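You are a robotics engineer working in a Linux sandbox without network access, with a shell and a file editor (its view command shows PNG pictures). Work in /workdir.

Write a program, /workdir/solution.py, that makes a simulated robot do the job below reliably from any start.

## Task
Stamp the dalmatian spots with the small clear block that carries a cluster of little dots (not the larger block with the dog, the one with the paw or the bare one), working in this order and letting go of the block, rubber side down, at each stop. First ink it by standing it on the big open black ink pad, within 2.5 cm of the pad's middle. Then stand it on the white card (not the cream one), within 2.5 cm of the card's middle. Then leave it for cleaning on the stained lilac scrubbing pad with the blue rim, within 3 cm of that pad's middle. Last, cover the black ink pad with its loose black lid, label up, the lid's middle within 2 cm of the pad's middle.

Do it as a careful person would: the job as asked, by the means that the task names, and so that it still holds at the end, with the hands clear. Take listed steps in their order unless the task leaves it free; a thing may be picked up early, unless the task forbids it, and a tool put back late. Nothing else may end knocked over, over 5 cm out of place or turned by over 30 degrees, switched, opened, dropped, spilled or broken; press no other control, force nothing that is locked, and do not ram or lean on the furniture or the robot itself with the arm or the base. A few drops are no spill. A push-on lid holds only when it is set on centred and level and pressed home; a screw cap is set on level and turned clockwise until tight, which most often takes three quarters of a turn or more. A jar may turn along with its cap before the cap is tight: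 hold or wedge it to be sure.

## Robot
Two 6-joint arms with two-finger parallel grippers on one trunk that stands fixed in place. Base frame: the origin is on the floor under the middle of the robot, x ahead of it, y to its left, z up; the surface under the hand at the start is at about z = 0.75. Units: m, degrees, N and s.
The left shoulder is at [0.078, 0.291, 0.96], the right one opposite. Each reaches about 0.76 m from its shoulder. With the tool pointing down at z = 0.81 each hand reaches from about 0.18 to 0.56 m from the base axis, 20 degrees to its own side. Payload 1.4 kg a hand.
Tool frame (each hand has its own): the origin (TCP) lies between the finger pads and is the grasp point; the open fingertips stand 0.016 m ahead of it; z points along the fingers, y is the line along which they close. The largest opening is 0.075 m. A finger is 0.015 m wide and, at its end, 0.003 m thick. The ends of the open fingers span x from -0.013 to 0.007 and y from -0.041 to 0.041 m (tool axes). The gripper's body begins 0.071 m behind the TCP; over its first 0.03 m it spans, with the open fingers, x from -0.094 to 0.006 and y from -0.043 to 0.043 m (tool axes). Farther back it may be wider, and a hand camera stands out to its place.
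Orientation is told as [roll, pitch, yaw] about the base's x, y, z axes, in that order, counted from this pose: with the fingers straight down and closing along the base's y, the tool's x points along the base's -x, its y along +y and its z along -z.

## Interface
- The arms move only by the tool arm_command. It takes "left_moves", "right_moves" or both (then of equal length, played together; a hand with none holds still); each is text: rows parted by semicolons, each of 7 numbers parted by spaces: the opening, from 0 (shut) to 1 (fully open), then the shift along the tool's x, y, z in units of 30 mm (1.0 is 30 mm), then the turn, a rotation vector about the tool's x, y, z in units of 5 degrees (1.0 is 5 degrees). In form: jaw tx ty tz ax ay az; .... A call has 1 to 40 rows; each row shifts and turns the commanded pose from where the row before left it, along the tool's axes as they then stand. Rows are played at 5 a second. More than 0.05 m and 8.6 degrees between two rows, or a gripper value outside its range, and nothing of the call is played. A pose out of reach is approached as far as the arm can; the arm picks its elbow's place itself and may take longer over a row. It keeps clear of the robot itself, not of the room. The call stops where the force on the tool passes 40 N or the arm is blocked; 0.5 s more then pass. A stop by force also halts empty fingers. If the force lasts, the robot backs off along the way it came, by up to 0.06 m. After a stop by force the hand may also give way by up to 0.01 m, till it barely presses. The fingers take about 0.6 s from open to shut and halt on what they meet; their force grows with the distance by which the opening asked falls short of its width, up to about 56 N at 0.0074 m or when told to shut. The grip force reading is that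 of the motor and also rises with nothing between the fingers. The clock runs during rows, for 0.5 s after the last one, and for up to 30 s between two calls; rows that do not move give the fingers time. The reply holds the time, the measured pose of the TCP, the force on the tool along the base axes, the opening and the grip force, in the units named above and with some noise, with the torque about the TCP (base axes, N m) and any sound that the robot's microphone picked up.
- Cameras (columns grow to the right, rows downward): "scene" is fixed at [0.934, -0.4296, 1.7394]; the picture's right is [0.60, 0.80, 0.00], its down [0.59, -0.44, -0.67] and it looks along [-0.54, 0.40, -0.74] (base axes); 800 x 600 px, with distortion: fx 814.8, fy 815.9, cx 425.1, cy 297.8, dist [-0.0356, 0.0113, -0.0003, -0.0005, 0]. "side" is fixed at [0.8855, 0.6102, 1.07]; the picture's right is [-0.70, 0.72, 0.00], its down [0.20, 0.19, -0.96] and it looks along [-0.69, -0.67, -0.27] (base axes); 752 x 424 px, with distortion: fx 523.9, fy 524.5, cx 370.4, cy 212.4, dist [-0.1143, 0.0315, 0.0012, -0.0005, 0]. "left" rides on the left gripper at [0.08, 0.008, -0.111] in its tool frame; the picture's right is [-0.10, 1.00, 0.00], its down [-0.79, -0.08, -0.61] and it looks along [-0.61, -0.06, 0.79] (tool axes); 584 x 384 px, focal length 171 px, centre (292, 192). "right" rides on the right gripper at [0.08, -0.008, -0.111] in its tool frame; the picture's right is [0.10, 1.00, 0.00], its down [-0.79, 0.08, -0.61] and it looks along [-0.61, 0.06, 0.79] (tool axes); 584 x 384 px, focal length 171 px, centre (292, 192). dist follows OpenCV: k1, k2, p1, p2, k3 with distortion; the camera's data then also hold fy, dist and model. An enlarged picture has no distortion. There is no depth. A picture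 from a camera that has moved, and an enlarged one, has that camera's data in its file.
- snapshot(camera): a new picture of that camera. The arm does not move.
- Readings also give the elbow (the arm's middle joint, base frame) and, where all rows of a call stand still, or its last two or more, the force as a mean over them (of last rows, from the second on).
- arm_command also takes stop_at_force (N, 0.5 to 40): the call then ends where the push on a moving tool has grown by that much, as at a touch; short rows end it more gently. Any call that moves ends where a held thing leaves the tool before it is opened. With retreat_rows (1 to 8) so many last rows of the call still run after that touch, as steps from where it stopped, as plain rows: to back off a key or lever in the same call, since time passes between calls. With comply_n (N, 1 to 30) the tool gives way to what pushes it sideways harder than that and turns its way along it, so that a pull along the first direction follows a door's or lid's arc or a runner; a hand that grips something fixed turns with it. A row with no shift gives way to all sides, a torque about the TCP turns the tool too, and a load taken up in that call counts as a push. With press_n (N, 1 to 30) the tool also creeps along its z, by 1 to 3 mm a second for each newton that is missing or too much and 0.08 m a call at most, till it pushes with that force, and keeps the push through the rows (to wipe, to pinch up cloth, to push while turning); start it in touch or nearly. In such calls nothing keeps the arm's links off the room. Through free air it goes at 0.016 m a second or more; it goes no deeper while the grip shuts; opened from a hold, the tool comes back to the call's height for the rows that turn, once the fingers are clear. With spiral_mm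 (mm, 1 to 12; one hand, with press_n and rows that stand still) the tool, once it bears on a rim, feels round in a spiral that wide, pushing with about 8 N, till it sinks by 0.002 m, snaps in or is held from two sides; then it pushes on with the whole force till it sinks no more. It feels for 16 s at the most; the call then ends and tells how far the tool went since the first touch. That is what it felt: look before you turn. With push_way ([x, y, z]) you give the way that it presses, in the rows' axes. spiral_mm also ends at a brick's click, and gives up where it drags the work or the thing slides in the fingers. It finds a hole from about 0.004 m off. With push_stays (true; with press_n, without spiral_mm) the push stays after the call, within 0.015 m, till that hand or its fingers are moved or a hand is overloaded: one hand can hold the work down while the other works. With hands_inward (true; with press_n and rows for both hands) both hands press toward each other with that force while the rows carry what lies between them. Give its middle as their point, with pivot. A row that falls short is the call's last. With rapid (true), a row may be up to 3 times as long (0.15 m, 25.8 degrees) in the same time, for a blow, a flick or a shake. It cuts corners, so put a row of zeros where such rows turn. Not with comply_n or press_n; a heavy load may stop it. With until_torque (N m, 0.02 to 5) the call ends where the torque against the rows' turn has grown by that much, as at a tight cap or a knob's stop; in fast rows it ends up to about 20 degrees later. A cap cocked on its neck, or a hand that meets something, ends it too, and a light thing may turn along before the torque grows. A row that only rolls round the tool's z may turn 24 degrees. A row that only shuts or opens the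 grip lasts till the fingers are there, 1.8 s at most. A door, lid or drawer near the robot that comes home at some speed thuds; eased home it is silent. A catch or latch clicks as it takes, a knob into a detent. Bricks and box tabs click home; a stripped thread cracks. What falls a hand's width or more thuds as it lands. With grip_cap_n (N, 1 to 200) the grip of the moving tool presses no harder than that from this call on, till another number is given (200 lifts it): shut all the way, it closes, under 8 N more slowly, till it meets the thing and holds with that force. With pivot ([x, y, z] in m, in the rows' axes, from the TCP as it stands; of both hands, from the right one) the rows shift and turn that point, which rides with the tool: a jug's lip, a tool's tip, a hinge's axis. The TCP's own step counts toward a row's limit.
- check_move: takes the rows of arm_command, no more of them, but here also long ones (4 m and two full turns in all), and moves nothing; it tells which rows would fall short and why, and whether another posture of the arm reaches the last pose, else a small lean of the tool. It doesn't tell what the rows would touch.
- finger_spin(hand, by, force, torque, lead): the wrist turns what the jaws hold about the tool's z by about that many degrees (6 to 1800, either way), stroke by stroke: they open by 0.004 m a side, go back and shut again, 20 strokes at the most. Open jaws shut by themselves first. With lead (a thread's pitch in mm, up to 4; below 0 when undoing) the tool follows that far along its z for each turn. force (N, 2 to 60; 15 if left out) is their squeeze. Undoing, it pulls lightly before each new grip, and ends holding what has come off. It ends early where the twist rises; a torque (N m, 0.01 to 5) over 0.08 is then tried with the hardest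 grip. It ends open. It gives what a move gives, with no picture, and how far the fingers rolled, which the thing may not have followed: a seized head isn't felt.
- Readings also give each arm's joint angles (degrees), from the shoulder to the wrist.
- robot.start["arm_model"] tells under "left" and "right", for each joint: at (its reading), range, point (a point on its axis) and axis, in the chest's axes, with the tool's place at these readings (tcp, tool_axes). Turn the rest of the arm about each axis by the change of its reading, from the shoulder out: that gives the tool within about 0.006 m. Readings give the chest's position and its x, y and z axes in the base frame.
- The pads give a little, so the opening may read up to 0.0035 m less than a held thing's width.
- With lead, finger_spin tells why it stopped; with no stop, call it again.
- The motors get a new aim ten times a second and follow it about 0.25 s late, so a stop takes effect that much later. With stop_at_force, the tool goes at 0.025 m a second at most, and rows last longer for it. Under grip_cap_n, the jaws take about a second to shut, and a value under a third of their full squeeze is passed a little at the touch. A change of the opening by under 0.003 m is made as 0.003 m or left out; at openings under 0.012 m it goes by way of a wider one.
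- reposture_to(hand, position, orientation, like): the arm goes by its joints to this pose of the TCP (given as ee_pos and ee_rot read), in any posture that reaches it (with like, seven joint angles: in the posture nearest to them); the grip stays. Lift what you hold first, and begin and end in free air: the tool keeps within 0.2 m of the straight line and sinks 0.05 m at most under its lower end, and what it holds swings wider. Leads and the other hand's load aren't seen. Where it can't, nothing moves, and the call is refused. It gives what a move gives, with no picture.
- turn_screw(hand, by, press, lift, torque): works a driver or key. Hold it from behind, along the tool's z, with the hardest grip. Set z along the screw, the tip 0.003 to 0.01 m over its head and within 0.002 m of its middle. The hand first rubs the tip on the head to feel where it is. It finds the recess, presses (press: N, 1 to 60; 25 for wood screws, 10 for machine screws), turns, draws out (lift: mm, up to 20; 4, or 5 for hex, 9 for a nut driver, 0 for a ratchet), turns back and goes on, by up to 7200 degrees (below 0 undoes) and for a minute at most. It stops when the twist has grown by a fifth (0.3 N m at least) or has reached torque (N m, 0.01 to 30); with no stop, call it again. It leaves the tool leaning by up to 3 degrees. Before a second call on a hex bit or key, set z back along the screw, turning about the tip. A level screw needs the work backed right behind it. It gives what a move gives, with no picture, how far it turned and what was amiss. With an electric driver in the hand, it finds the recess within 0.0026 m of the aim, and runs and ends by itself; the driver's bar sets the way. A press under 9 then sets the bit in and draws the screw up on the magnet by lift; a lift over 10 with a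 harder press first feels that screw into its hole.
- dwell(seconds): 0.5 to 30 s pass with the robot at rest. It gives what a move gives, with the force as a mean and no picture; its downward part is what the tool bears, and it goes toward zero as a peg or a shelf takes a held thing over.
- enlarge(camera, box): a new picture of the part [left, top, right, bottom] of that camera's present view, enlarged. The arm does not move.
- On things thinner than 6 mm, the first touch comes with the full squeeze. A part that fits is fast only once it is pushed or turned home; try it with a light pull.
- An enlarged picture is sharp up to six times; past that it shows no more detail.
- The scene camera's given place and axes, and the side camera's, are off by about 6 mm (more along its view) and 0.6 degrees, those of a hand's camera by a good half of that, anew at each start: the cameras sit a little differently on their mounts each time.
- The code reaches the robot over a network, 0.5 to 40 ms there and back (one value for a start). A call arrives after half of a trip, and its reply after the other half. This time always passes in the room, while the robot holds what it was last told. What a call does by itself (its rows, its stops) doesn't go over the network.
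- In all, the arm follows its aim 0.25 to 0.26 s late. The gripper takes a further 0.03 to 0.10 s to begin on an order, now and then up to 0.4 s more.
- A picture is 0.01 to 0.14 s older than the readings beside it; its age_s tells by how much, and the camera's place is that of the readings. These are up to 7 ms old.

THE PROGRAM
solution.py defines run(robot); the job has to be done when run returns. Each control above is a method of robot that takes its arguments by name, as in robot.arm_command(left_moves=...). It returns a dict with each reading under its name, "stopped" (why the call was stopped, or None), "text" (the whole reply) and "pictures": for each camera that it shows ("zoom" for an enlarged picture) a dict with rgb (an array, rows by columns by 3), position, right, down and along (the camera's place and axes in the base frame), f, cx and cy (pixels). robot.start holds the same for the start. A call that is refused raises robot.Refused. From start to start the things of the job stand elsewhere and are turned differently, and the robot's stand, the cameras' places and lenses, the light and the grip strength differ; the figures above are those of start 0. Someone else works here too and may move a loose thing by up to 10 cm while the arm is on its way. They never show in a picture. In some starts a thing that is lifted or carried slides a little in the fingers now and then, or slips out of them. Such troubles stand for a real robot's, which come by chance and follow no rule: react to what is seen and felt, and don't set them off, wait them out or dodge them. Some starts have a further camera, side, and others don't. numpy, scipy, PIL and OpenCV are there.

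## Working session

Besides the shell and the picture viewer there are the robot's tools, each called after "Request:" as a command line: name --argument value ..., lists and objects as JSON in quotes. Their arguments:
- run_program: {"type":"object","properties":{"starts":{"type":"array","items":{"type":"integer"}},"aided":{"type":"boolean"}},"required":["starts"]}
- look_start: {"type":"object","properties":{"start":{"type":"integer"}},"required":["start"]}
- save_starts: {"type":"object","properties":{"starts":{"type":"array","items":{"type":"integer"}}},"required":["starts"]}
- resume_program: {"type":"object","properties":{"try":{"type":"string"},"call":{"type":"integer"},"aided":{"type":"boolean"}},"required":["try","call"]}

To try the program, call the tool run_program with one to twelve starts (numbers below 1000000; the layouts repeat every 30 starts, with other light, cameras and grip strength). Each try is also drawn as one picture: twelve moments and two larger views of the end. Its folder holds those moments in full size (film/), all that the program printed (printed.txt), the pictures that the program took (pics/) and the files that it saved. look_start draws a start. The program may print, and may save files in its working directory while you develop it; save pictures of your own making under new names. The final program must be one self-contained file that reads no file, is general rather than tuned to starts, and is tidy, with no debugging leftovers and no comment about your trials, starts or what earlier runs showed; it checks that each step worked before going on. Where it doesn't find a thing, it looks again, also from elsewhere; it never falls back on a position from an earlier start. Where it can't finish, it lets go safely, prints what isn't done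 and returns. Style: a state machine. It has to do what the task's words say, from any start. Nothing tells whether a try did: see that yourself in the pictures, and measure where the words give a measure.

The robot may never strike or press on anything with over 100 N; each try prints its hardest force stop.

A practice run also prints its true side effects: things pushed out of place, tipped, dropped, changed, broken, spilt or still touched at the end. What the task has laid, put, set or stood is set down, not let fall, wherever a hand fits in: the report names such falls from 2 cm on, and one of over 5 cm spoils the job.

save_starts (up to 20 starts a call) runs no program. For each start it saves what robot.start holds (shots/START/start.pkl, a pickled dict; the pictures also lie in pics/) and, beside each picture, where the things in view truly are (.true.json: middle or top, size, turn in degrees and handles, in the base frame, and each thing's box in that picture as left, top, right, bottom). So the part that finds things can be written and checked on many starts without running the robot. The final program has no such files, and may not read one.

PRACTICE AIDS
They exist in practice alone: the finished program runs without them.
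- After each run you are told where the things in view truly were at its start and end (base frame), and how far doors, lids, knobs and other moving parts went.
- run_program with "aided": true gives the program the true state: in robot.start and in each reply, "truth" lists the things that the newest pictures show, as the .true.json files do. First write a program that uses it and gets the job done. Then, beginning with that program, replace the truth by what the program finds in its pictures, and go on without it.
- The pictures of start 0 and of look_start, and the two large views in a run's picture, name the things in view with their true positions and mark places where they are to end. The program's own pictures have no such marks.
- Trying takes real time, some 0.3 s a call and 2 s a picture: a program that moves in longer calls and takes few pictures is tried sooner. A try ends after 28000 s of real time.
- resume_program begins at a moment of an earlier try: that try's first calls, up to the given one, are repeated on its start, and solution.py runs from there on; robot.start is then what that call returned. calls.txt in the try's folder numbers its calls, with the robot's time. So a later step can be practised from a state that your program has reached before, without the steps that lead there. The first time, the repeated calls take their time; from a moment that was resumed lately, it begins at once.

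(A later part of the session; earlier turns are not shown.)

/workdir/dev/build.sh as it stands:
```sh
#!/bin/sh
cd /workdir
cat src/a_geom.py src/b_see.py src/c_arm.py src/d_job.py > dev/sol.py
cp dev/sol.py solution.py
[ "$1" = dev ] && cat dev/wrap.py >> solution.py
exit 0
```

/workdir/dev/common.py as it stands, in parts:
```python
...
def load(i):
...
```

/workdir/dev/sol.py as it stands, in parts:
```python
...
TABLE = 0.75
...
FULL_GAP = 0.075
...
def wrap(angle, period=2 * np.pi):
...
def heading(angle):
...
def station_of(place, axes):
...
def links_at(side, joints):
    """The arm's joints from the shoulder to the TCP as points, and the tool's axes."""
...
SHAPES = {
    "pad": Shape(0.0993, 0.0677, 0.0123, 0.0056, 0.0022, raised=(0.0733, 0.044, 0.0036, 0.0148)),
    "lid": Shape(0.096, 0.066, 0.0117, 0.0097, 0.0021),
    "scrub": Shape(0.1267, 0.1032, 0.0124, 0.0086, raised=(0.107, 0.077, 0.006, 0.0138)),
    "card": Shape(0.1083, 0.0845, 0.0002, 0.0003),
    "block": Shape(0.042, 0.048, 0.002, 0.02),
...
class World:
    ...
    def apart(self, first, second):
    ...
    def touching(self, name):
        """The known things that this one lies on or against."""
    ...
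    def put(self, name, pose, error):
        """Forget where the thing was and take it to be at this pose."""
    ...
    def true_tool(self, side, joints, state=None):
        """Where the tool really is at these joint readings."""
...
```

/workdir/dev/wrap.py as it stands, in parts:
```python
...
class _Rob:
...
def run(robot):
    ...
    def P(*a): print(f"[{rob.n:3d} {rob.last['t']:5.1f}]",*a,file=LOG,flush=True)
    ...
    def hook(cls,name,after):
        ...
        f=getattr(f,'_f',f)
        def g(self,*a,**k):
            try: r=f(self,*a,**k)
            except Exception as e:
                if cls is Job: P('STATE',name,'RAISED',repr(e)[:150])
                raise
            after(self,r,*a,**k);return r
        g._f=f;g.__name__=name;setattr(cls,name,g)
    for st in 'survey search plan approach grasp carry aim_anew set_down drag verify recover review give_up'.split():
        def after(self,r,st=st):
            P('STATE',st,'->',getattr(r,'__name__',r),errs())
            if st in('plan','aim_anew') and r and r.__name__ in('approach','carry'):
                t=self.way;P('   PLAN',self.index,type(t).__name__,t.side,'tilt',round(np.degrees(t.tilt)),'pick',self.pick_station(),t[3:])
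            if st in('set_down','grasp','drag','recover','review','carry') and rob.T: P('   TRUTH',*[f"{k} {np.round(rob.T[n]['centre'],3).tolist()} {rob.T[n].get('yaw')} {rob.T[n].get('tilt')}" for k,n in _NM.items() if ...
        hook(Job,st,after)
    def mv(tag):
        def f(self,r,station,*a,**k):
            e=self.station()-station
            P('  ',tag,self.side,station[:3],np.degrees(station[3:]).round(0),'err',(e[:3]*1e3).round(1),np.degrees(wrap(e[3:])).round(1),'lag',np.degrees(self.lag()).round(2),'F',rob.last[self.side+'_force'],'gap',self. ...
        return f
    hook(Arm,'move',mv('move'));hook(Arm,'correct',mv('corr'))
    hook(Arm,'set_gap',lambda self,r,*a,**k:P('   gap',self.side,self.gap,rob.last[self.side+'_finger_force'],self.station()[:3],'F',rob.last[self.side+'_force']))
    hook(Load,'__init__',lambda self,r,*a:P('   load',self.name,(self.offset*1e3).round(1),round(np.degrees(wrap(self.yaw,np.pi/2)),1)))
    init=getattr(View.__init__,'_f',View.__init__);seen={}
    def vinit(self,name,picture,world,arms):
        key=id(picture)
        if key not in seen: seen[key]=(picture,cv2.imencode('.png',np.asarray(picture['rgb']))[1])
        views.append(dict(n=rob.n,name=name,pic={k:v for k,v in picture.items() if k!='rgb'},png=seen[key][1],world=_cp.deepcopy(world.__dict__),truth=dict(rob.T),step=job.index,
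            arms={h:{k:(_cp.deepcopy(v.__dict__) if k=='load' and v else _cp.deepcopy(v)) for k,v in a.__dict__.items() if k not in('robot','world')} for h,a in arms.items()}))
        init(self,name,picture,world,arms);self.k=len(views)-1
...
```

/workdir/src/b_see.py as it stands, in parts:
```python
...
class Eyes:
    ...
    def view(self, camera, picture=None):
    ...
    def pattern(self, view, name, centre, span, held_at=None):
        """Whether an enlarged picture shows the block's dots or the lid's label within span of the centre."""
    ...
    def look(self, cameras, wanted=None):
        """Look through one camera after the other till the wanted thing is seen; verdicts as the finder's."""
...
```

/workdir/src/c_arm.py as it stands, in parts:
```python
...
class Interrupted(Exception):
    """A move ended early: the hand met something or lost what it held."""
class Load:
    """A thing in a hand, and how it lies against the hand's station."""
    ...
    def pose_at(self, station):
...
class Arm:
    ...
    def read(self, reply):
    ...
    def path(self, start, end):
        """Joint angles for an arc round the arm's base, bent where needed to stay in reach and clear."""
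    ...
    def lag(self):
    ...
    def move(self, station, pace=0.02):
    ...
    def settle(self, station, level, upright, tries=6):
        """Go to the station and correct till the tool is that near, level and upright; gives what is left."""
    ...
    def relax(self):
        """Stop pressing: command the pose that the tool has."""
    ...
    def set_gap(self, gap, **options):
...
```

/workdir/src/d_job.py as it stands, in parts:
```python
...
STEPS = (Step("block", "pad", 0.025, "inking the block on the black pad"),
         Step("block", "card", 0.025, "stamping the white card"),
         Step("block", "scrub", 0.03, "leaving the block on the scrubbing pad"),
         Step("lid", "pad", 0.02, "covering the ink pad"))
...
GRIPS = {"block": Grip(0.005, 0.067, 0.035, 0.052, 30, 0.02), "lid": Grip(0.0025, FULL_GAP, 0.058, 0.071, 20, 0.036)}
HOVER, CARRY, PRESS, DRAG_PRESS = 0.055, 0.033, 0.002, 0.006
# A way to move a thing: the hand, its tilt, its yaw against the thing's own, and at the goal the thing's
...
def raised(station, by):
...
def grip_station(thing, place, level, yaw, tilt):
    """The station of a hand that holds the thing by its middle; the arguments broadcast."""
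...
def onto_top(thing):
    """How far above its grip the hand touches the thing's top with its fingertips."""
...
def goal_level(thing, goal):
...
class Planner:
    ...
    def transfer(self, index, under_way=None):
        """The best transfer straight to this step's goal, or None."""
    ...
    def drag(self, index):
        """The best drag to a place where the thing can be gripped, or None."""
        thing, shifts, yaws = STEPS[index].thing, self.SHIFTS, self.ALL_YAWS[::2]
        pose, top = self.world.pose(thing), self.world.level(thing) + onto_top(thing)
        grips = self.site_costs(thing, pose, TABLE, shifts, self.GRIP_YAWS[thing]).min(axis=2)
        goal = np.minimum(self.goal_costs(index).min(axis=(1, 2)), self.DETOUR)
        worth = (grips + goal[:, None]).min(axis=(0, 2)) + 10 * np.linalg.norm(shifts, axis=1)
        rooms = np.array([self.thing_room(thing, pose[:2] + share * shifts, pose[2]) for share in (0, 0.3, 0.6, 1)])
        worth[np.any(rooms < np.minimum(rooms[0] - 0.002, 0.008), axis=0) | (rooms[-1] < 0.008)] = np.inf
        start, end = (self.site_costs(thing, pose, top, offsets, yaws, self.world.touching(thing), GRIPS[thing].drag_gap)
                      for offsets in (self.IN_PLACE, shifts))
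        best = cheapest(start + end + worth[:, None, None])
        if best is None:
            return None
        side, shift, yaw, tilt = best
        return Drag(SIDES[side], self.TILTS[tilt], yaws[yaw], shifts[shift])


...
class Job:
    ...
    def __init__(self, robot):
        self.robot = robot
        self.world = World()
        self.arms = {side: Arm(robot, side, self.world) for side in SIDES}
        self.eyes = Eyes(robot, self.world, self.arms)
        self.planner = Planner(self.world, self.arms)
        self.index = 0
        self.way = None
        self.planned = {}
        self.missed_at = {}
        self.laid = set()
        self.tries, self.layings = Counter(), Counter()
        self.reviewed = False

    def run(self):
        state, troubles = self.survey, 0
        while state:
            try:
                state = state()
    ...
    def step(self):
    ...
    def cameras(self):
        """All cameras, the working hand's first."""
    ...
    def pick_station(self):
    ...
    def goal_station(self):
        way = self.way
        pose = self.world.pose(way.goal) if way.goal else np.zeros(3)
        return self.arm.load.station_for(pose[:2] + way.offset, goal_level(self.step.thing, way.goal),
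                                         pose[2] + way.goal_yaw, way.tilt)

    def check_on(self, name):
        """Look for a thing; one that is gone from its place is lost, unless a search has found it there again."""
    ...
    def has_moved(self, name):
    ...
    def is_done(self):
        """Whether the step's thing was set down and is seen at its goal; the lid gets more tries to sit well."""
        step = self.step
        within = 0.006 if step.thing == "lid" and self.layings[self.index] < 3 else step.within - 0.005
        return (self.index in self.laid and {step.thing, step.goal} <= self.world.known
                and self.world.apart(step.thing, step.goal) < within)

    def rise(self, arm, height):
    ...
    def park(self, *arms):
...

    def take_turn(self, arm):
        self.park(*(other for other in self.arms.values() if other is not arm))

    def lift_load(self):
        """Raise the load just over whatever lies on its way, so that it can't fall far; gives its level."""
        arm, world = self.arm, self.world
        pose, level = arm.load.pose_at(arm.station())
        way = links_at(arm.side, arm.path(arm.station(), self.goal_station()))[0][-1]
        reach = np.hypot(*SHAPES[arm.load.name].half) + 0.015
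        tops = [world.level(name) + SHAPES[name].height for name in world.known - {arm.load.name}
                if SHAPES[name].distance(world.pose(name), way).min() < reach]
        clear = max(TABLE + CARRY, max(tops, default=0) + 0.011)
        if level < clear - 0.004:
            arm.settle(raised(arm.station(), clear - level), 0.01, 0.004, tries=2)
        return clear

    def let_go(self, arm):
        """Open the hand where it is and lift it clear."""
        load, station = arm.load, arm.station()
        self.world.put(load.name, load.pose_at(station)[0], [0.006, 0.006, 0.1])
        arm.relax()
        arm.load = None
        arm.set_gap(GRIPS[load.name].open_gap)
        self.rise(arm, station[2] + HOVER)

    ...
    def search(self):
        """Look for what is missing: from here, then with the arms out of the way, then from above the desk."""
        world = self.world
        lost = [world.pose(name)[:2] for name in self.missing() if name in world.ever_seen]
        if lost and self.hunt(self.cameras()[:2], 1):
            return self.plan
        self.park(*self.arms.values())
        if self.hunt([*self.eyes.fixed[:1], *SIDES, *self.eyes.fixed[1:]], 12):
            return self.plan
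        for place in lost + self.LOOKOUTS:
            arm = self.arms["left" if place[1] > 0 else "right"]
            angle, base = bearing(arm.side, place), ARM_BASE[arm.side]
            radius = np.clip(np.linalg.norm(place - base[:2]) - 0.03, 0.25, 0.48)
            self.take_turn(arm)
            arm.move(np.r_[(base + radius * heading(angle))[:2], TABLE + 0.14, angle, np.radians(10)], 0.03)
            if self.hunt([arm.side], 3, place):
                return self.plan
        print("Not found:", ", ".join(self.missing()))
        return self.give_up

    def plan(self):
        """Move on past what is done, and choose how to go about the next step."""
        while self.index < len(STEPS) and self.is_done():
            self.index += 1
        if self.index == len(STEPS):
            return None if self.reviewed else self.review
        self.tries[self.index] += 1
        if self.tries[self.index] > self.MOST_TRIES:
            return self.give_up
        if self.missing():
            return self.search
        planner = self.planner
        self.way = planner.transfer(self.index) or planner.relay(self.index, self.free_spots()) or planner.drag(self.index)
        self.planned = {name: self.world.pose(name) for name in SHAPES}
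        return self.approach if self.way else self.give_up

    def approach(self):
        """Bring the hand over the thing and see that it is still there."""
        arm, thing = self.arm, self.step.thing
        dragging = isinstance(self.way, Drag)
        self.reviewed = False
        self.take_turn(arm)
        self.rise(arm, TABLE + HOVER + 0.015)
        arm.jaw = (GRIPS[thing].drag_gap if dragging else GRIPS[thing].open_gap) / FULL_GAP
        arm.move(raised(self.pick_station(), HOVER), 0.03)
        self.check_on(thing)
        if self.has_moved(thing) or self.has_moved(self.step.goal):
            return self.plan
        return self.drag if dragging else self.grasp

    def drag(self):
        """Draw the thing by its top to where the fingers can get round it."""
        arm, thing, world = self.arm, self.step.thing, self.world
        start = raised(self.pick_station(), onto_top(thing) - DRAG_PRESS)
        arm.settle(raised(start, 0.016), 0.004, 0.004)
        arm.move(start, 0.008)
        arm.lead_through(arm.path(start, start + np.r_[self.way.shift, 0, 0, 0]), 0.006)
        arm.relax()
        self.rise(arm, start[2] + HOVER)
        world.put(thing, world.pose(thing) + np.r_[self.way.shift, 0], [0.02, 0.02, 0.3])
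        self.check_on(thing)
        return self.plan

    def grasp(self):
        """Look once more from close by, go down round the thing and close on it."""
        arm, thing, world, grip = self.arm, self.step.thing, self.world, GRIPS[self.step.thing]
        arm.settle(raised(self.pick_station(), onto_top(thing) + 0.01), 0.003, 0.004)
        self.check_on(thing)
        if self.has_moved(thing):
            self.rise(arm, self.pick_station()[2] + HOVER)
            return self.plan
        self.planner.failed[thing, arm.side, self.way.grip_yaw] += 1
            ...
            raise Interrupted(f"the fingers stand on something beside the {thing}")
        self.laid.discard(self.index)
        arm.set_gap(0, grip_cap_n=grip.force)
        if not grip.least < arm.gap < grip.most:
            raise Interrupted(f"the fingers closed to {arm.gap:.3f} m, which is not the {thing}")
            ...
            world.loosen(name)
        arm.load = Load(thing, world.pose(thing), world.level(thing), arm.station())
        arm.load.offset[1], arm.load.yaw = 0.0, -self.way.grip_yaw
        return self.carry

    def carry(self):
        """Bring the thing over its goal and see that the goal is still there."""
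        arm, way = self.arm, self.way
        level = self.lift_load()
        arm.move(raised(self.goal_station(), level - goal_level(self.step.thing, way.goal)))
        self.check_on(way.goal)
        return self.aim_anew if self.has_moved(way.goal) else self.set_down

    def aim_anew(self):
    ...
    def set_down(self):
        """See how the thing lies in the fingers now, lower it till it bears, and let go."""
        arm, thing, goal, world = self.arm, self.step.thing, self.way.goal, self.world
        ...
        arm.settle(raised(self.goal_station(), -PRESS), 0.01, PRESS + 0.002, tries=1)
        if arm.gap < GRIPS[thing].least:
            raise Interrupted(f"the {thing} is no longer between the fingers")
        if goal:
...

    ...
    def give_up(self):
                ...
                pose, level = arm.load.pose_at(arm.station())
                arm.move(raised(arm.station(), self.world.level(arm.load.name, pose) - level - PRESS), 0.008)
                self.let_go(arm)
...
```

View /workdir/runs/011_start5/film.png

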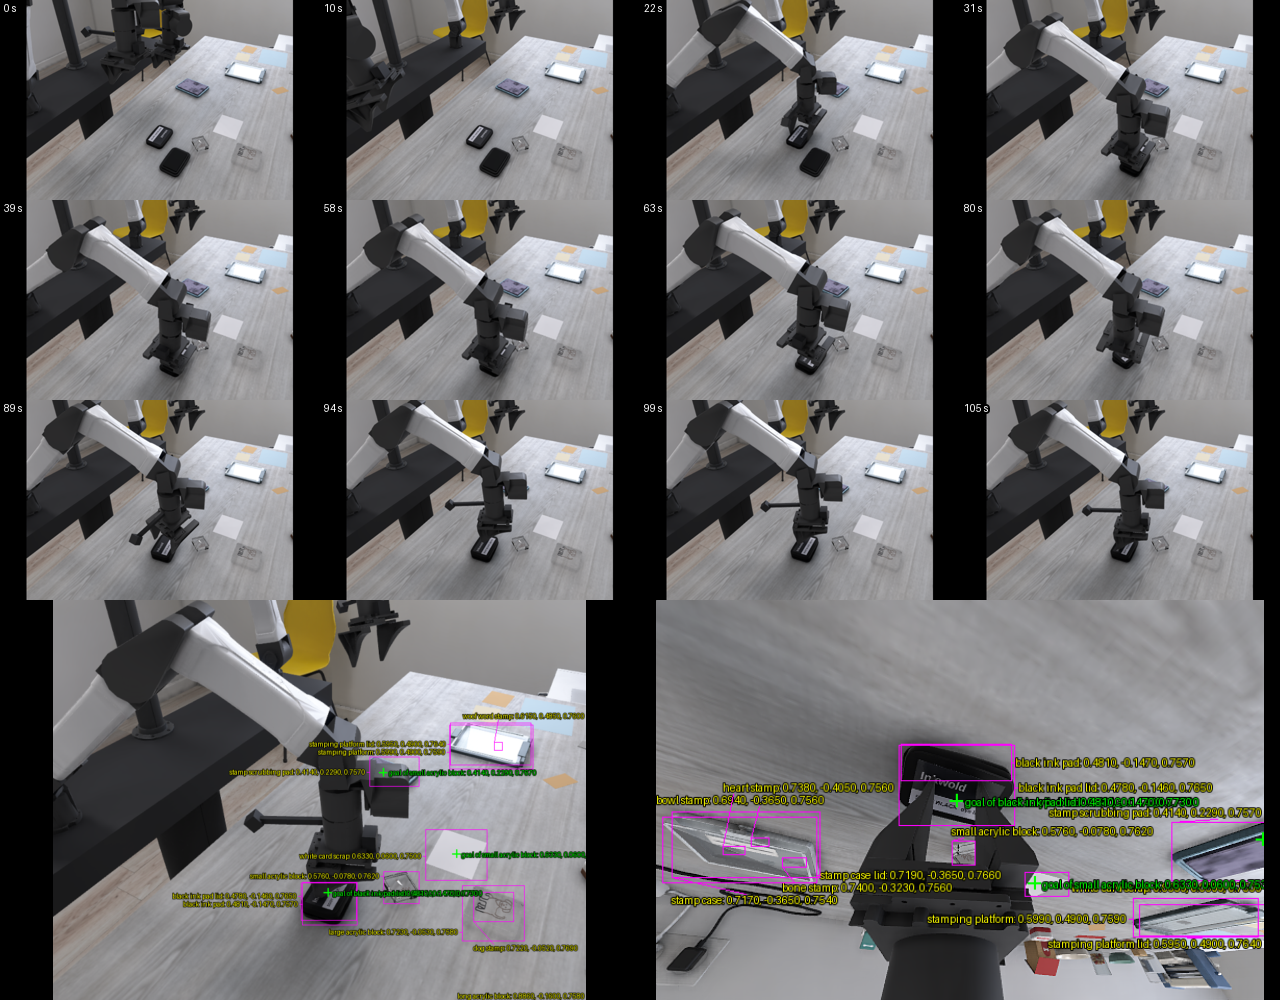

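```bash
cd /workdir; python - <<'E'
p='src/d_job.py';s=open(p).read()
def rep(a,b,n=1):
    global s
    assert s.count(a)==n,(a,s.count(a));s=s.replace(a,b)
rep("HOVER, CARRY, PRESS, DRAG_PRESS = 0.055, 0.033, 0.002, 0.006","HOVER, CARRY, TOUCH, DRAG_DEPTH = 0.055, 0.033, 0.002, 0.006\nSTAMPING_FORCE, LID_FORCE = 8, 5")
rep("onto_top(thing) - DRAG_PRESS)","onto_top(thing) - DRAG_DEPTH)")
rep('''        """The best drag to a place where the thing can be gripped, or None."""
        thing, shifts, yaws = STEPS[index].thing, self.SHIFTS, self.ALL_YAWS[::2]
''','''        """The best drag over the desk to a place where the thing can be gripped, or None."""
        thing, shifts, yaws = STEPS[index].thing, self.SHIFTS, self.ALL_YAWS[::2]
        if self.world.level(thing) > TABLE:
            return None
''')
rep('''        self.laid = set()
''','''        self.sighted = None
        self.laid, self.pressed = set(), set()
''')
rep('''        pose = self.world.pose(way.goal) if way.goal else np.zeros(3)
''','''        pose = self.world.pose(way.goal) if way.goal else np.zeros(3)
        if self.sighted:
            joints, offset = self.sighted
            pose = station_of(*self.world.true_tool(way.side, joints))[[0, 1, 3]] + offset
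''')
rep('''        within = 0.006 if step.thing == "lid" and self.layings[self.index] < 3 else step.within - 0.005
        return (self.index in self.laid and {step.thing, step.goal} <= self.world.known
                and self.world.apart(step.thing, step.goal) < within)
''','''        if self.index not in self.laid or not {step.thing, step.goal} <= self.world.known:
            return False
        again = step.thing == "lid" and self.layings[self.index] < 3 and self.planner.transfer(self.index)
        return self.world.apart(step.thing, step.goal) < (0.006 if again else step.within - 0.005)
''')
rep('''    def take_turn(self, arm):
        self.park(*(other for other in self.arms.values() if other is not arm))
''','''    def hover(self, arm, station):
        """Bring the empty hand over a station, with the other arm out of the way."""
        self.park(*(other for other in self.arms.values() if other is not arm))
        self.rise(arm, TABLE + HOVER + 0.015)
        arm.move(raised(station, HOVER), 0.03)
''')
rep('''            self.take_turn(arm)
            arm.move(np.r_[(base + radius * heading(angle))[:2], TABLE + 0.14, angle, np.radians(10)], 0.03)
''','''            self.hover(arm, np.r_[(base + radius * heading(angle))[:2], TABLE + 0.085, angle, np.radians(10)])
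''')
rep('''        self.planned = {name: self.world.pose(name) for name in SHAPES}
        return self.approach if self.way else self.give_up
''','''        self.planned = {name: self.world.pose(name) for name in SHAPES}
        self.sighted, self.reviewed = None, False
        if self.way is None:
            return self.give_up
        covering = self.step.thing == "lid" and isinstance(self.way, Transfer) and self.way.goal
        return self.sight if covering and "pad" not in self.world.touching("lid") else self.approach

    def sight(self):
        """Note the pad's place as the empty hand sees it from there; the lid would hide it."""
        arm, way, world = self.arm, self.way, self.world
        pose = world.pose(way.goal)
        station = grip_station("lid", pose, goal_level("lid", way.goal), pose[2] + way.goal_yaw, way.tilt)
        arm.jaw = 1.0
        self.hover(arm, station)
        arm.move(raised(station, 0.022), 0.012)
        self.check_on(way.goal)
        self.sighted = arm.joints, world.pose(way.goal) - arm.station()[[0, 1, 3]]
        return self.plan if self.has_moved(way.goal) else self.approach
''')
rep('''        self.reviewed = False
        self.take_turn(arm)
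        self.rise(arm, TABLE + HOVER + 0.015)
        arm.jaw = (GRIPS[thing].drag_gap if dragging else GRIPS[thing].open_gap) / FULL_GAP
        arm.move(raised(self.pick_station(), HOVER), 0.03)
''','''        arm.jaw = (GRIPS[thing].drag_gap if dragging else GRIPS[thing].open_gap) / FULL_GAP
        self.hover(arm, self.pick_station())
''')
rep('''        arm.set_gap(0, grip_cap_n=grip.force)
''','''        arm.relax()
        arm.set_gap(0, grip_cap_n=grip.force)
''')
rep('''        arm.load.offset[1], arm.load.yaw = 0.0, -self.way.grip_yaw
        return self.carry
''','''        arm.load.offset[1], arm.load.yaw = 0.0, -self.way.grip_yaw
        return self.press if thing == "block" and self.index > 0 and self.index - 1 not in self.pressed else self.carry

    def press(self):
        """Press the block, which has settled flat, onto the pad or the card before it is lifted off."""
        if STEPS[self.index - 1].goal in self.world.touching("block"):
            self.arm.press(STAMPING_FORCE)
            self.arm.relax()
        self.pressed.add(self.index - 1)
        return self.carry
''')
rep('''        self.tries[self.index] += 1
        self.world.put(self.step.thing, self.arm.load.pose_at(self.arm.station())[0], [0.006, 0.006, 0.1])
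        way = goal''','''        self.tries[self.index] += 1
        self.sighted = None
        if goal not in self.world.known:
            self.lift_load(self.taken_at)
            self.arm.move(np.r_[self.taken_at[:2], self.arm.station()[2], self.taken_at[3:]])
            self.eyes.look(self.cameras())
        self.world.put(self.step.thing, self.arm.load.pose_at(self.arm.station())[0], [0.006, 0.006, 0.1])
        way = goal''')
rep('''    def lift_load(self):
        """Raise the load just over whatever lies on its way, so that it can't fall far; gives its level."""
        arm, world = self.arm, self.world
        pose, level = arm.load.pose_at(arm.station())
        way = links_at(arm.side, arm.path(arm.station(), self.goal_station()))[0][-1]
''','''    def bring_over(self, station):
        """Carry the load over a station, just above whatever lies on the way, so that it can't fall far."""
        arm, world = self.arm, self.world
        level = arm.load.pose_at(arm.station())[1]
        way = links_at(arm.side, arm.path(arm.station(), station))[0][-1]
''')
rep('''            arm.settle(raised(arm.station(), clear - level), 0.01, 0.004, tries=2)
        return clear
''','''            arm.settle(raised(arm.station(), clear - level), 0.01, 0.004, tries=2)
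        arm.move(raised(station, clear - arm.load.pose_at(station)[1]))
''')
rep('''            self.lift_load(self.taken_at)
            self.arm.move(np.r_[self.taken_at[:2], self.arm.station()[2], self.taken_at[3:]])
''','''            self.bring_over(self.taken_at)
''')
rep('''        arm, way = self.arm, self.way
        level = self.lift_load()
        arm.move(raised(self.goal_station(), level - goal_level(self.step.thing, way.goal)))
        self.check_on(way.goal)
        return self.aim_anew if self.has_moved(way.goal) else self.set_down
''','''        self.bring_over(self.goal_station())
        self.check_on(self.way.goal)
        return self.aim_anew if self.has_moved(self.way.goal) else self.set_down
''')
rep('''        arm.load = Load(thing, world.pose(thing), world.level(thing), arm.station())
''','''        self.taken_at = arm.station()
        arm.load = Load(thing, world.pose(thing), world.level(thing), self.taken_at)
''')
rep('''        self.sighted = None
        self.laid, self.pressed''','''        self.sighted = self.taken_at = None
        self.laid, self.pressed''')
a=s.index('        """See how the thing lies in the fingers now');b=s.index('        if arm.gap < GRIPS[thing].least:\n            raise Interrupted(f"the {thing} is no longer')
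s=s[:a]+'''        """Look once more, lower the thing till it bears, and let go."""
        arm, thing, goal, world = self.arm, self.step.thing, self.way.goal, self.world
        arm.settle(raised(self.goal_station(), 0.016), 0.003, 0.004, tries=3)
        self.check_on(goal)
        if self.has_moved(goal):
            return self.aim_anew
        covering = thing == "lid" and goal
        if covering:
            pose, level = arm.load.pose_at(arm.station())
            seen = self.eyes.pattern(self.eyes.view(arm.side), thing, pose, 0.02, level)
            if seen and np.linalg.norm((world.pose(thing) - pose)[:2]) > 0.0035:
                arm.load = Load(thing, world.pose(thing), level, arm.station())
            arm.settle(raised(self.goal_station(), 0.009), 0.001, 0.0025)
        arm.move(raised(self.goal_station(), -TOUCH), 0.008)
        if covering:
            arm.press(LID_FORCE)
'''+s[b:]
rep("- level - PRESS), 0.008)","- level - TOUCH), 0.008)")
open(p,'w').write(s)
p='dev/wrap.py';s=open(p).read()
rep("survey search plan approach grasp carry","survey search plan sight approach grasp press carry")
rep("r.__name__ in('approach','carry')","r.__name__ in('approach','carry','sight')")
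rep("hook(Arm,'set_gap'","hook(Arm,'press',lambda self,r,*a,**k:P('   press',self.side,self.station()[:3],'lag',np.degrees(self.lag()).round(2),'F',rob.last[self.side+'_force']))\n    hook(Arm,'set_gap'")
open(p,'w').write(s)
E
sh dev/build.sh dev; python -c "
import sys; sys.path.insert(0,'dev'); import sol"
cat > dev/sumry.py <<'E'
import sys,re,glob
ab=dict(survey='Sv',plan='.',search='SEARCH',sight='i',approach='a',grasp='g',press='p',carry='c',set_down='s',verify='v',review='Rv',drag='DRAG',recover='RECOVER',aim_anew='ANEW',give_up='GIVEUP')
for r in sorted(glob.glob(f'/workdir/runs/{sys.argv[1]}_*'),key=lambda r:int(r.split('start')[1])):
    L=open(r+'/dev.txt').read().splitlines()
    seq=''.join(ab[m[1]]+('!' if m[2]=='RAISED' else '') for m in (re.search(r'STATE (\w+) (\S+)',l) for l in L) if m)
    print(r[14:],seq,open(r+'/printed.txt').read()[:400].replace('\n',' | '))
    for i,l in enumerate(L):
        if 'STATE set_down -> verify' in l and i+1<len(L) and 'TRUTH' in L[i+1]:
            T={m[1]:([float(x) for x in m[2].split(',')],m[3],m[4]) for m in re.finditer(r'(\w+) \[([^\]]*)\] (\S+) (\S+)',L[i+1].split('TRUTH')[1])}
            pl=[x for x in L[:i] if 'PLAN' in x][-1];m=re.search(r"PLAN (\d) \w+ (\w+) tilt (\S+).*\((None|'\w+')",pl);k=int(m[1]);g=m[4].strip("'");th='lid' if k==3 else 'block'
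            if g in T and th in T: print(f"   {k}{m[2][0]}t{m[3]}:{(T[th][0][0]-T[g][0][0])*1e3:.0f},{(T[th][0][1]-T[g][0][1])*1e3:.0f} z{T[th][0][2]} {T[th][2]}",end='')
            else: print(f"   {k} {g}",end='')
    print()
E
```

```text
(no output)
```

Request:
run_program --starts '[23,25,26,29,7,9]' --aided true

```text
start 23: the program ran to its end; ended at 179 s after 161 calls; force stops 0; side effects: none; picture: runs/012_start23/film.png
truly, at the start (base frame, m): small acrylic block middle [0.59, -0.081, 0.762], turned -66.0 degrees; black ink pad middle [0.424, -0.026, 0.757], turned 60.0 degrees; white card scrap middle [0.583, 0.11, 0.75], its own corners [[0.541, 0.165, 0.75], [0.541, 0.057, 0.75], [0.625, 0.056, 0.75], [0.625, 0.164, 0.75]], 100% lying open; stamp scrubbing pad middle [0.396, 0.201, 0.757], turned -85.0 degrees; black ink pad lid middle [0.233, -0.16, 0.755], turned -90.0 degrees; bowl stamp middle [0.644, -0.315, 0.756], turned -90.0 degrees; dog stamp middle [0.672, -0.002, 0.769], turned -90.0 degrees; large acrylic block middle [0.673, -0.003, 0.758], turned 90.0 degrees; stamp case lid middle [0.669, -0.315, 0.766], turned to -0.0 degrees (shut 0.0, open 178.0); bone stamp middle [0.69, -0.273, 0.756], turned -90.0 degrees; stamp case middle [0.667, -0.315, 0.754], turned -90.0 degrees; heart stamp middle [0.688, -0.355, 0.756], turned -90.0 degrees; stamping platform lid middle [0.545, 0.54, 0.764], turned to -0.3 degrees (shut 0.0, open 180.0); mister pump head middle [0.65, -0.475, 0.861], slid to -0.0 (shut 0.0, open 0.005); stamping platform middle [0.549, 0.54, 0.759], turned -90.0 degrees; woof word stamp middle [0.565, 0.535, 0.76], turned 90.0 degrees
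truly, at the end (base frame, m): small acrylic block middle [0.395, 0.203, 0.776], turned -17.0 degrees; black ink pad middle [0.424, -0.026, 0.757], turned 60.0 degrees; white card scrap middle [0.583, 0.111, 0.75], its own corners [[0.541, 0.165, 0.75], [0.541, 0.057, 0.75], [0.625, 0.057, 0.75], [0.625, 0.165, 0.75]], 100% lying open; stamp scrubbing pad middle [0.397, 0.201, 0.757], turned -85.0 degrees; black ink pad lid middle [0.424, -0.025, 0.762], turned -120.0 degrees; stamping platform lid middle [0.545, 0.54, 0.764], turned to -0.3 degrees (shut 0.0, open 180.0); stamping platform middle [0.549, 0.54, 0.759], turned -90.0 degrees; woof word stamp middle [0.565, 0.535, 0.76], turned 90.0 degrees; mister pump head middle [0.65, -0.475, 0.861], slid to -0.0 (shut 0.0, open 0.005); bowl stamp middle [0.644, -0.315, 0.756], turned -90.0 degrees; stamp cleaner mister middle [0.65, -0.475, 0.799], turned -90.0 degrees; heat tool switch middle [0.583, -0.601, 0.806], slid to 0.0 (shut 0.0, open 0.014); stamp case lid middle [0.669, -0.315, 0.766], turned to -0.0 degrees (shut 0.0, open 178.0); heat tool middle [0.572, -0.6, 0.775], turned -90.0 degrees; stamp case middle [0.667, -0.315, 0.754], turned -90.0 degrees; heart stamp middle [0.688, -0.355, 0.756], turned -90.0 degrees
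truly, parts that move: stamp case lid turns from 0 (shut) to 178 (open) degrees: -0 at the start, -0 to -0 on the way, -0 at the end; stamping platform lid turns from 0 (shut) to 180 (open) degrees: -0.3 at the start, -0.3 to -0.3 on the way, -0.3 at the end; mister pump head slides from 0 (shut) to 5 (open) mm: -0 at the start, -0 to -0 on the way, -0 at the end; heat tool switch slides from 0 (shut) to 14 (open) mm: 0 at the start, 0 to 0 on the way, 0 at the end

start 25: the program ran to its end; ended at 158 s after 152 calls; force stops 0; side effects: none; picture: runs/012_start25/film.png
truly, at the start (base frame, m): small acrylic block middle [0.62, -0.008, 0.762], turned -12.0 degrees; black ink pad middle [0.492, -0.106, 0.757], turned 94.0 degrees; white card scrap middle [0.633, 0.11, 0.75], its own corners [[0.591, 0.165, 0.75], [0.591, 0.057, 0.75], [0.675, 0.056, 0.75], [0.675, 0.164, 0.75]], 100% lying open; stamp scrubbing pad middle [0.374, 0.266, 0.757], turned -107.0 degrees; black ink pad lid middle [0.45, -0.276, 0.755], turned -90.0 degrees
truly, at the end (base frame, m): small acrylic block middle [0.373, 0.264, 0.776], turned -54.0 degrees; black ink pad middle [0.493, -0.109, 0.757], turned 94.0 degrees; white card scrap middle [0.634, 0.11, 0.75], its own corners [[0.592, 0.164, 0.75], [0.592, 0.056, 0.75], [0.676, 0.057, 0.75], [0.676, 0.165, 0.75]], 100% lying open; stamp scrubbing pad middle [0.375, 0.266, 0.757], turned -107.0 degrees; black ink pad lid middle [0.493, -0.109, 0.762], turned -85.0 degrees; stamping platform lid middle [0.595, 0.54, 0.764], turned to -0.3 degrees (shut 0.0, open 180.0); stamping platform middle [0.599, 0.54, 0.759], turned -90.0 degrees; woof word stamp middle [0.615, 0.535, 0.76], turned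 90.0 degrees; mister pump head middle [0.7, -0.475, 0.861], slid to -0.0 (shut 0.0, open 0.005)
truly, parts that move: stamping platform lid turns from 0 (shut) to 180 (open) degrees: -0.3 at the start, -0.3 to -0.3 on the way, -0.3 at the end; mister pump head slides from 0 (shut) to 5 (open) mm: -0 at the start, -0 to -0 on the way, -0 at the end; heat tool switch slides from 0 (shut) to 14 (open) mm: 0 at the start, 0 to 0 on the way, 0 at the end; stamp case lid turns from 0 (shut) to 178 (open) degrees: -0 at the start, -0 to -0 on the way, -0 at the end

start 26: the program ran to its end; ended at 230 s after 219 calls; force stops 0; side effects: none; picture: runs/012_start26/film.png
truly, at the start (base frame, m): small acrylic block middle [0.495, 0.048, 0.762], turned -134.0 degrees; black ink pad middle [0.554, -0.07, 0.757], turned 12.0 degrees; white card scrap middle [0.583, 0.16, 0.75], its own corners [[0.541, 0.215, 0.75], [0.541, 0.107, 0.75], [0.625, 0.106, 0.75], [0.625, 0.214, 0.75]], 100% lying open; stamp scrubbing pad middle [0.419, 0.234, 0.757], turned 98.0 degrees; black ink pad lid middle [0.232, -0.154, 0.755], turned -90.0 degrees; bowl stamp middle [0.644, -0.265, 0.756], turned -90.0 degrees; dog stamp middle [0.672, 0.048, 0.769], turned -90.0 degrees; stamp case lid middle [0.669, -0.265, 0.766], turned to -0.0 degrees (shut 0.0, open 178.0); large acrylic block middle [0.673, 0.047, 0.758], turned 90.0 degrees; stamp case middle [0.667, -0.265, 0.754], turned -90.0 degrees; bone stamp middle [0.69, -0.223, 0.756], turned -90.0 degrees
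truly, at the end (base frame, m): small acrylic block middle [0.419, 0.232, 0.776], turned -98.0 degrees; black ink pad middle [0.557, -0.069, 0.757], turned 13.0 degrees; white card scrap middle [0.583, 0.16, 0.75], its own corners [[0.541, 0.214, 0.75], [0.541, 0.106, 0.75], [0.625, 0.106, 0.75], [0.625, 0.214, 0.75]], 100% lying open; stamp scrubbing pad middle [0.419, 0.234, 0.757], turned 98.0 degrees; black ink pad lid middle [0.556, -0.068, 0.765], turned -168.0 degrees; mister pump head middle [0.65, -0.425, 0.861], slid to -0.0 (shut 0.0, open 0.005); heat tool switch middle [0.583, -0.551, 0.806], slid to 0.0 (shut 0.0, open 0.014); heat tool middle [0.572, -0.55, 0.775], turned -90.0 degrees; stamp cleaner mister middle [0.65, -0.425, 0.799], turned -90.0 degrees; stamping platform lid middle [0.545, 0.59, 0.764], turned to -0.3 degrees (shut 0.0, open 180.0); bowl stamp middle [0.644, -0.265, 0.756], turned -90.0 degrees; stamping platform middle [0.549, 0.59, 0.759], turned -90.0 degrees; woof word stamp middle [0.565, 0.585, 0.76], turned 90.0 degrees; sponge middle [0.53, -0.645, 0.766]; stamp case lid middle [0.669, -0.265, 0.766], turned to -0.0 degrees (shut 0.0, open 178.0); stamp case middle [0.667, -0.265, 0.754], turned -90.0 degrees
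truly, parts that move: stamp case lid turns from 0 (shut) to 178 (open) degrees: -0 at the start, -0 to -0 on the way, -0 at the end; stamping platform lid turns from 0 (shut) to 180 (open) degrees: -0.3 at the start, -0.3 to -0.3 on the way, -0.3 at the end; mister pump head slides from 0 (shut) to 5 (open) mm: -0 at the start, -0 to -0 on the way, -0 at the end; heat tool switch slides from 0 (shut) to 14 (open) mm: 0 at the start, 0 to 0 on the way, 0 at the end

start 29: the program ran to its end; ended at 179 s after 160 calls; force stops 0; side effects: none; picture: runs/012_start29/film.png
truly, at the start (base frame, m): small acrylic block middle [0.487, -0.135, 0.762], turned -25.0 degrees; black ink pad middle [0.303, -0.014, 0.757], turned 27.0 degrees; white card scrap middle [0.533, 0.06, 0.75], its own corners [[0.491, 0.115, 0.75], [0.491, 0.007, 0.75], [0.575, 0.006, 0.75], [0.575, 0.114, 0.75]], 100% lying open; stamp scrubbing pad middle [0.253, 0.178, 0.757], turned 157.0 degrees; black ink pad lid middle [0.324, -0.373, 0.755], turned -90.0 degrees; bowl stamp middle [0.594, -0.365, 0.756], turned -90.0 degrees; stamp case lid middle [0.619, -0.365, 0.766], turned to -0.0 degrees (shut 0.0, open 178.0); stamp case middle [0.617, -0.365, 0.754], turned -90.0 degrees; bone stamp middle [0.64, -0.323, 0.756], turned -90.0 degrees; mister pump head middle [0.6, -0.525, 0.861], slid to -0.0 (shut 0.0, open 0.005); heart stamp middle [0.638, -0.405, 0.756], turned -90.0 degrees; stamp cleaner mister middle [0.6, -0.525, 0.799], turned -90.0 degrees; dog stamp middle [0.622, -0.052, 0.769], turned -90.0 degrees; large acrylic block middle [0.623, -0.053, 0.758], turned 90.0 degrees; heat tool switch middle [0.533, -0.651, 0.806], slid to 0.0 (shut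 0.0, open 0.014)
truly, at the end (base frame, m): small acrylic block middle [0.251, 0.18, 0.776], turned 1.0 degrees; black ink pad middle [0.304, -0.016, 0.757], turned 27.0 degrees; white card scrap middle [0.531, 0.061, 0.75], its own corners [[0.489, 0.116, 0.75], [0.488, 0.008, 0.75], [0.572, 0.007, 0.75], [0.573, 0.115, 0.75]], 100% lying open; stamp scrubbing pad middle [0.253, 0.178, 0.757], turned 157.0 degrees; black ink pad lid middle [0.3, -0.018, 0.765], turned 28.0 degrees; stamping platform lid middle [0.495, 0.49, 0.764], turned to -0.3 degrees (shut 0.0, open 180.0); stamping platform middle [0.499, 0.49, 0.759], turned -90.0 degrees; woof word stamp middle [0.515, 0.485, 0.76], turned 90.0 degrees; mister pump head middle [0.6, -0.525, 0.861], slid to -0.0 (shut 0.0, open 0.005); bowl stamp middle [0.594, -0.365, 0.756], turned -90.0 degrees; stamp case lid middle [0.619, -0.365, 0.766], turned to -0.0 degrees (shut 0.0, open 178.0); stamp case middle [0.617, -0.365, 0.754], turned -90.0 degrees; stamp cleaner mister middle [0.6, -0.525, 0.799], turned -90.0 degrees; bone stamp middle [0.64, -0.323, 0.756], turned -90.0 degrees; heart stamp middle [0.638, -0.405, 0.756], turned -90.0 degrees; heat tool switch middle [0.533, -0.651, 0.806], slid to 0.0 (shut 0.0, open 0.014)
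truly, parts that move: stamp case lid turns from 0 (shut) to 178 (open) degrees: -0 at the start, -0 to -0 on the way, -0 at the end; mister pump head slides from 0 (shut) to 5 (open) mm: -0 at the start, -0 to -0 on the way, -0 at the end; heat tool switch slides from 0 (shut) to 14 (open) mm: 0 at the start, 0 to 0 on the way, 0 at the end; stamping platform lid turns from 0 (shut) to 180 (open) degrees: -0.3 at the start, -0.3 to -0.3 on the way, -0.3 at the end

start 7: the program ran to its end; ended at 164 s after 150 calls; force stops 0; side effects: none; picture: runs/012_start7/film.png
truly, at the start (base frame, m): small acrylic block middle [0.483, 0.007, 0.762], turned -5.0 degrees; black ink pad middle [0.521, -0.096, 0.757], turned -51.0 degrees; white card scrap middle [0.583, 0.16, 0.75], its own corners [[0.541, 0.215, 0.75], [0.541, 0.107, 0.75], [0.625, 0.106, 0.75], [0.625, 0.214, 0.75]], 100% lying open; stamp scrubbing pad middle [0.298, 0.266, 0.757], turned 62.0 degrees; black ink pad lid middle [0.293, -0.21, 0.755], turned -90.0 degrees; bowl stamp middle [0.644, -0.265, 0.756], turned -90.0 degrees; dog stamp middle [0.672, 0.048, 0.769], turned -90.0 degrees; large acrylic block middle [0.673, 0.047, 0.758], turned 90.0 degrees; stamp case lid middle [0.669, -0.265, 0.766], turned to -0.0 degrees (shut 0.0, open 178.0); stamp case middle [0.667, -0.265, 0.754], turned -90.0 degrees; bone stamp middle [0.69, -0.223, 0.756], turned -90.0 degrees
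truly, at the end (base frame, m): small acrylic block middle [0.296, 0.266, 0.776], turned 17.0 degrees; black ink pad middle [0.522, -0.099, 0.757], turned -50.0 degrees; white card scrap middle [0.584, 0.159, 0.75], its own corners [[0.543, 0.213, 0.75], [0.542, 0.105, 0.75], [0.626, 0.105, 0.75], [0.627, 0.213, 0.75]], 100% lying open; stamp scrubbing pad middle [0.298, 0.266, 0.757], turned 62.0 degrees; black ink pad lid middle [0.521, -0.099, 0.762], turned -51.0 degrees; mister pump head middle [0.65, -0.425, 0.861], slid to -0.0 (shut 0.0, open 0.005); heat tool switch middle [0.583, -0.551, 0.806], slid to 0.0 (shut 0.0, open 0.014); heat tool middle [0.572, -0.55, 0.775], turned -90.0 degrees; stamp cleaner mister middle [0.65, -0.425, 0.799], turned -90.0 degrees; stamping platform lid middle [0.545, 0.59, 0.764], turned to -0.3 degrees (shut 0.0, open 180.0); stamping platform middle [0.549, 0.59, 0.759], turned -90.0 degrees; bowl stamp middle [0.644, -0.265, 0.756], turned -90.0 degrees; woof word stamp middle [0.565, 0.585, 0.76], turned 90.0 degrees; sponge middle [0.53, -0.645, 0.766]; stamp case lid middle [0.669, -0.265, 0.766], turned to -0.0 degrees (shut 0.0, open 178.0); stamp case middle [0.667, -0.265, 0.754], turned -90.0 degrees
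truly, parts that move: stamp case lid turns from 0 (shut) to 178 (open) degrees: -0 at the start, -0 to -0 on the way, -0 at the end; stamping platform lid turns from 0 (shut) to 180 (open) degrees: -0.3 at the start, -0.3 to -0.3 on the way, -0.3 at the end; mister pump head slides from 0 (shut) to 5 (open) mm: -0 at the start, -0 to -0 on the way, -0 at the end; heat tool switch slides from 0 (shut) to 14 (open) mm: 0 at the start, 0 to 0 on the way, 0 at the end

start 9: the program ran to its end; ended at 266 s after 246 calls; force stops 0; side effects: none; picture: runs/012_start9/film.png
truly, at the start (base frame, m): small acrylic block middle [0.585, -0.032, 0.762], turned 175.0 degrees; black ink pad middle [0.472, -0.057, 0.757], turned 18.0 degrees; white card scrap middle [0.583, 0.11, 0.75], its own corners [[0.541, 0.165, 0.75], [0.541, 0.057, 0.75], [0.625, 0.056, 0.75], [0.625, 0.164, 0.75]], 100% lying open; stamp scrubbing pad middle [0.362, 0.214, 0.757], turned -132.0 degrees; black ink pad lid middle [0.32, -0.337, 0.755], turned -90.0 degrees; dog stamp middle [0.672, -0.002, 0.769], turned -90.0 degrees; large acrylic block middle [0.673, -0.003, 0.758], turned 90.0 degrees
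truly, at the end (base frame, m): small acrylic block middle [0.361, 0.215, 0.776], turned -109.0 degrees; black ink pad middle [0.475, -0.057, 0.757], turned 18.0 degrees; white card scrap middle [0.581, 0.112, 0.75], its own corners [[0.539, 0.166, 0.75], [0.539, 0.058, 0.75], [0.623, 0.057, 0.75], [0.623, 0.165, 0.75]], 100% lying open; stamp scrubbing pad middle [0.363, 0.214, 0.757], turned -132.0 degrees; black ink pad lid middle [0.473, -0.057, 0.762], turned 18.0 degrees; stamping platform lid middle [0.545, 0.54, 0.764], turned to -0.3 degrees (shut 0.0, open 180.0); stamping platform middle [0.549, 0.54, 0.759], turned -90.0 degrees; mister pump head middle [0.65, -0.475, 0.861], slid to -0.0 (shut 0.0, open 0.005); woof word stamp middle [0.565, 0.535, 0.76], turned 90.0 degrees; bowl stamp middle [0.644, -0.315, 0.756], turned -90.0 degrees; stamp cleaner mister middle [0.65, -0.475, 0.799], turned -90.0 degrees; heat tool switch middle [0.583, -0.601, 0.806], slid to 0.0 (shut 0.0, open 0.014); stamp case lid middle [0.669, -0.315, 0.766], turned to -0.0 degrees (shut 0.0, open 178.0); heat tool middle [0.572, -0.6, 0.775], turned -90.0 degrees; stamp case middle [0.667, -0.315, 0.754], turned -90.0 degrees; heart stamp middle [0.688, -0.355, 0.756], turned -90.0 degrees
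truly, parts that move: stamping platform lid turns from 0 (shut) to 180 (open) degrees: -0.3 at the start, -0.3 to -0.3 on the way, -0.3 at the end; mister pump head slides from 0 (shut) to 5 (open) mm: -0 at the start, -0 to -0 on the way, -0 at the end; heat tool switch slides from 0 (shut) to 14 (open) mm: 0 at the start, 0 to 0 on the way, 0 at the end; stamp case lid turns from 0 (shut) to 178 (open) degrees: -0 at the start, -0 to -0 on the way, -0 at the end
```

```bash
cd /workdir; python dev/sumry.py 012; python dev/t_print.py 012_start{23,25,26,29,7,9}
```

```text
012_start7 Sv.SEARCH.agcsv.agpcsv.agpcsv.iagcsv.Rv. 
   0rt20:-1,0 z0.777 0   1lt40:-3,0 z0.762 0   2lt20:-2,0 z0.776 0   3rt-10:-1,0 z0.762 0
012_start9 Sv.SEARCH.agcsv.SEARCH.agpcsv.agpcsv.iagcsv.Rv.agcsv.Rv. 
   0rt35:-1,1 z0.777 0   1lt25:-4,3 z0.762 0   2lt20:-2,1 z0.776 0   3rt15:-1,2 z0.765 4   3rt15:-2,0 z0.762 0
012_start23 Sv.SEARCH.agcsv.agpcsv.agpcsv.aDRAG.iagcsv.Rv. 
   0rt25:-3,-1 z0.777 0   1lt25:-2,3 z0.762 0   2lt25:-2,2 z0.776 0   3rt10:0,1 z0.762 0
012_start25 Sv.SEARCH.agcsv.agpcsv.agpcsv.iagcsv.Rv. 
   0lt45:-4,-1 z0.777 0   1lt35:-6,2 z0.762 1   2lt35:-2,-2 z0.776 0   3rt10:0,0 z0.762 0
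012_start26 Sv.SEARCH.agcsv.agpcsv.agpcsv.aDRAG.iagcsv.Rv.agcsv.Rv. 
   0rt25:-1,1 z0.777 0   1lt40:-1,3 z0.762 0   2lt20:0,-2 z0.776 0   3rt20:-2,-3 z0.765 4   3rt25:-1,1 z0.765 4
012_start29 Sv.SEARCH.agcsv.agpcsv.agpcsv.iagcsv.Rv. 
   0rt10:-3,1 z0.777 0   1lt20:1,2 z0.762 1   2lt20:-2,2 z0.776 0   3rt0:-4,-2 z0.765 3
```

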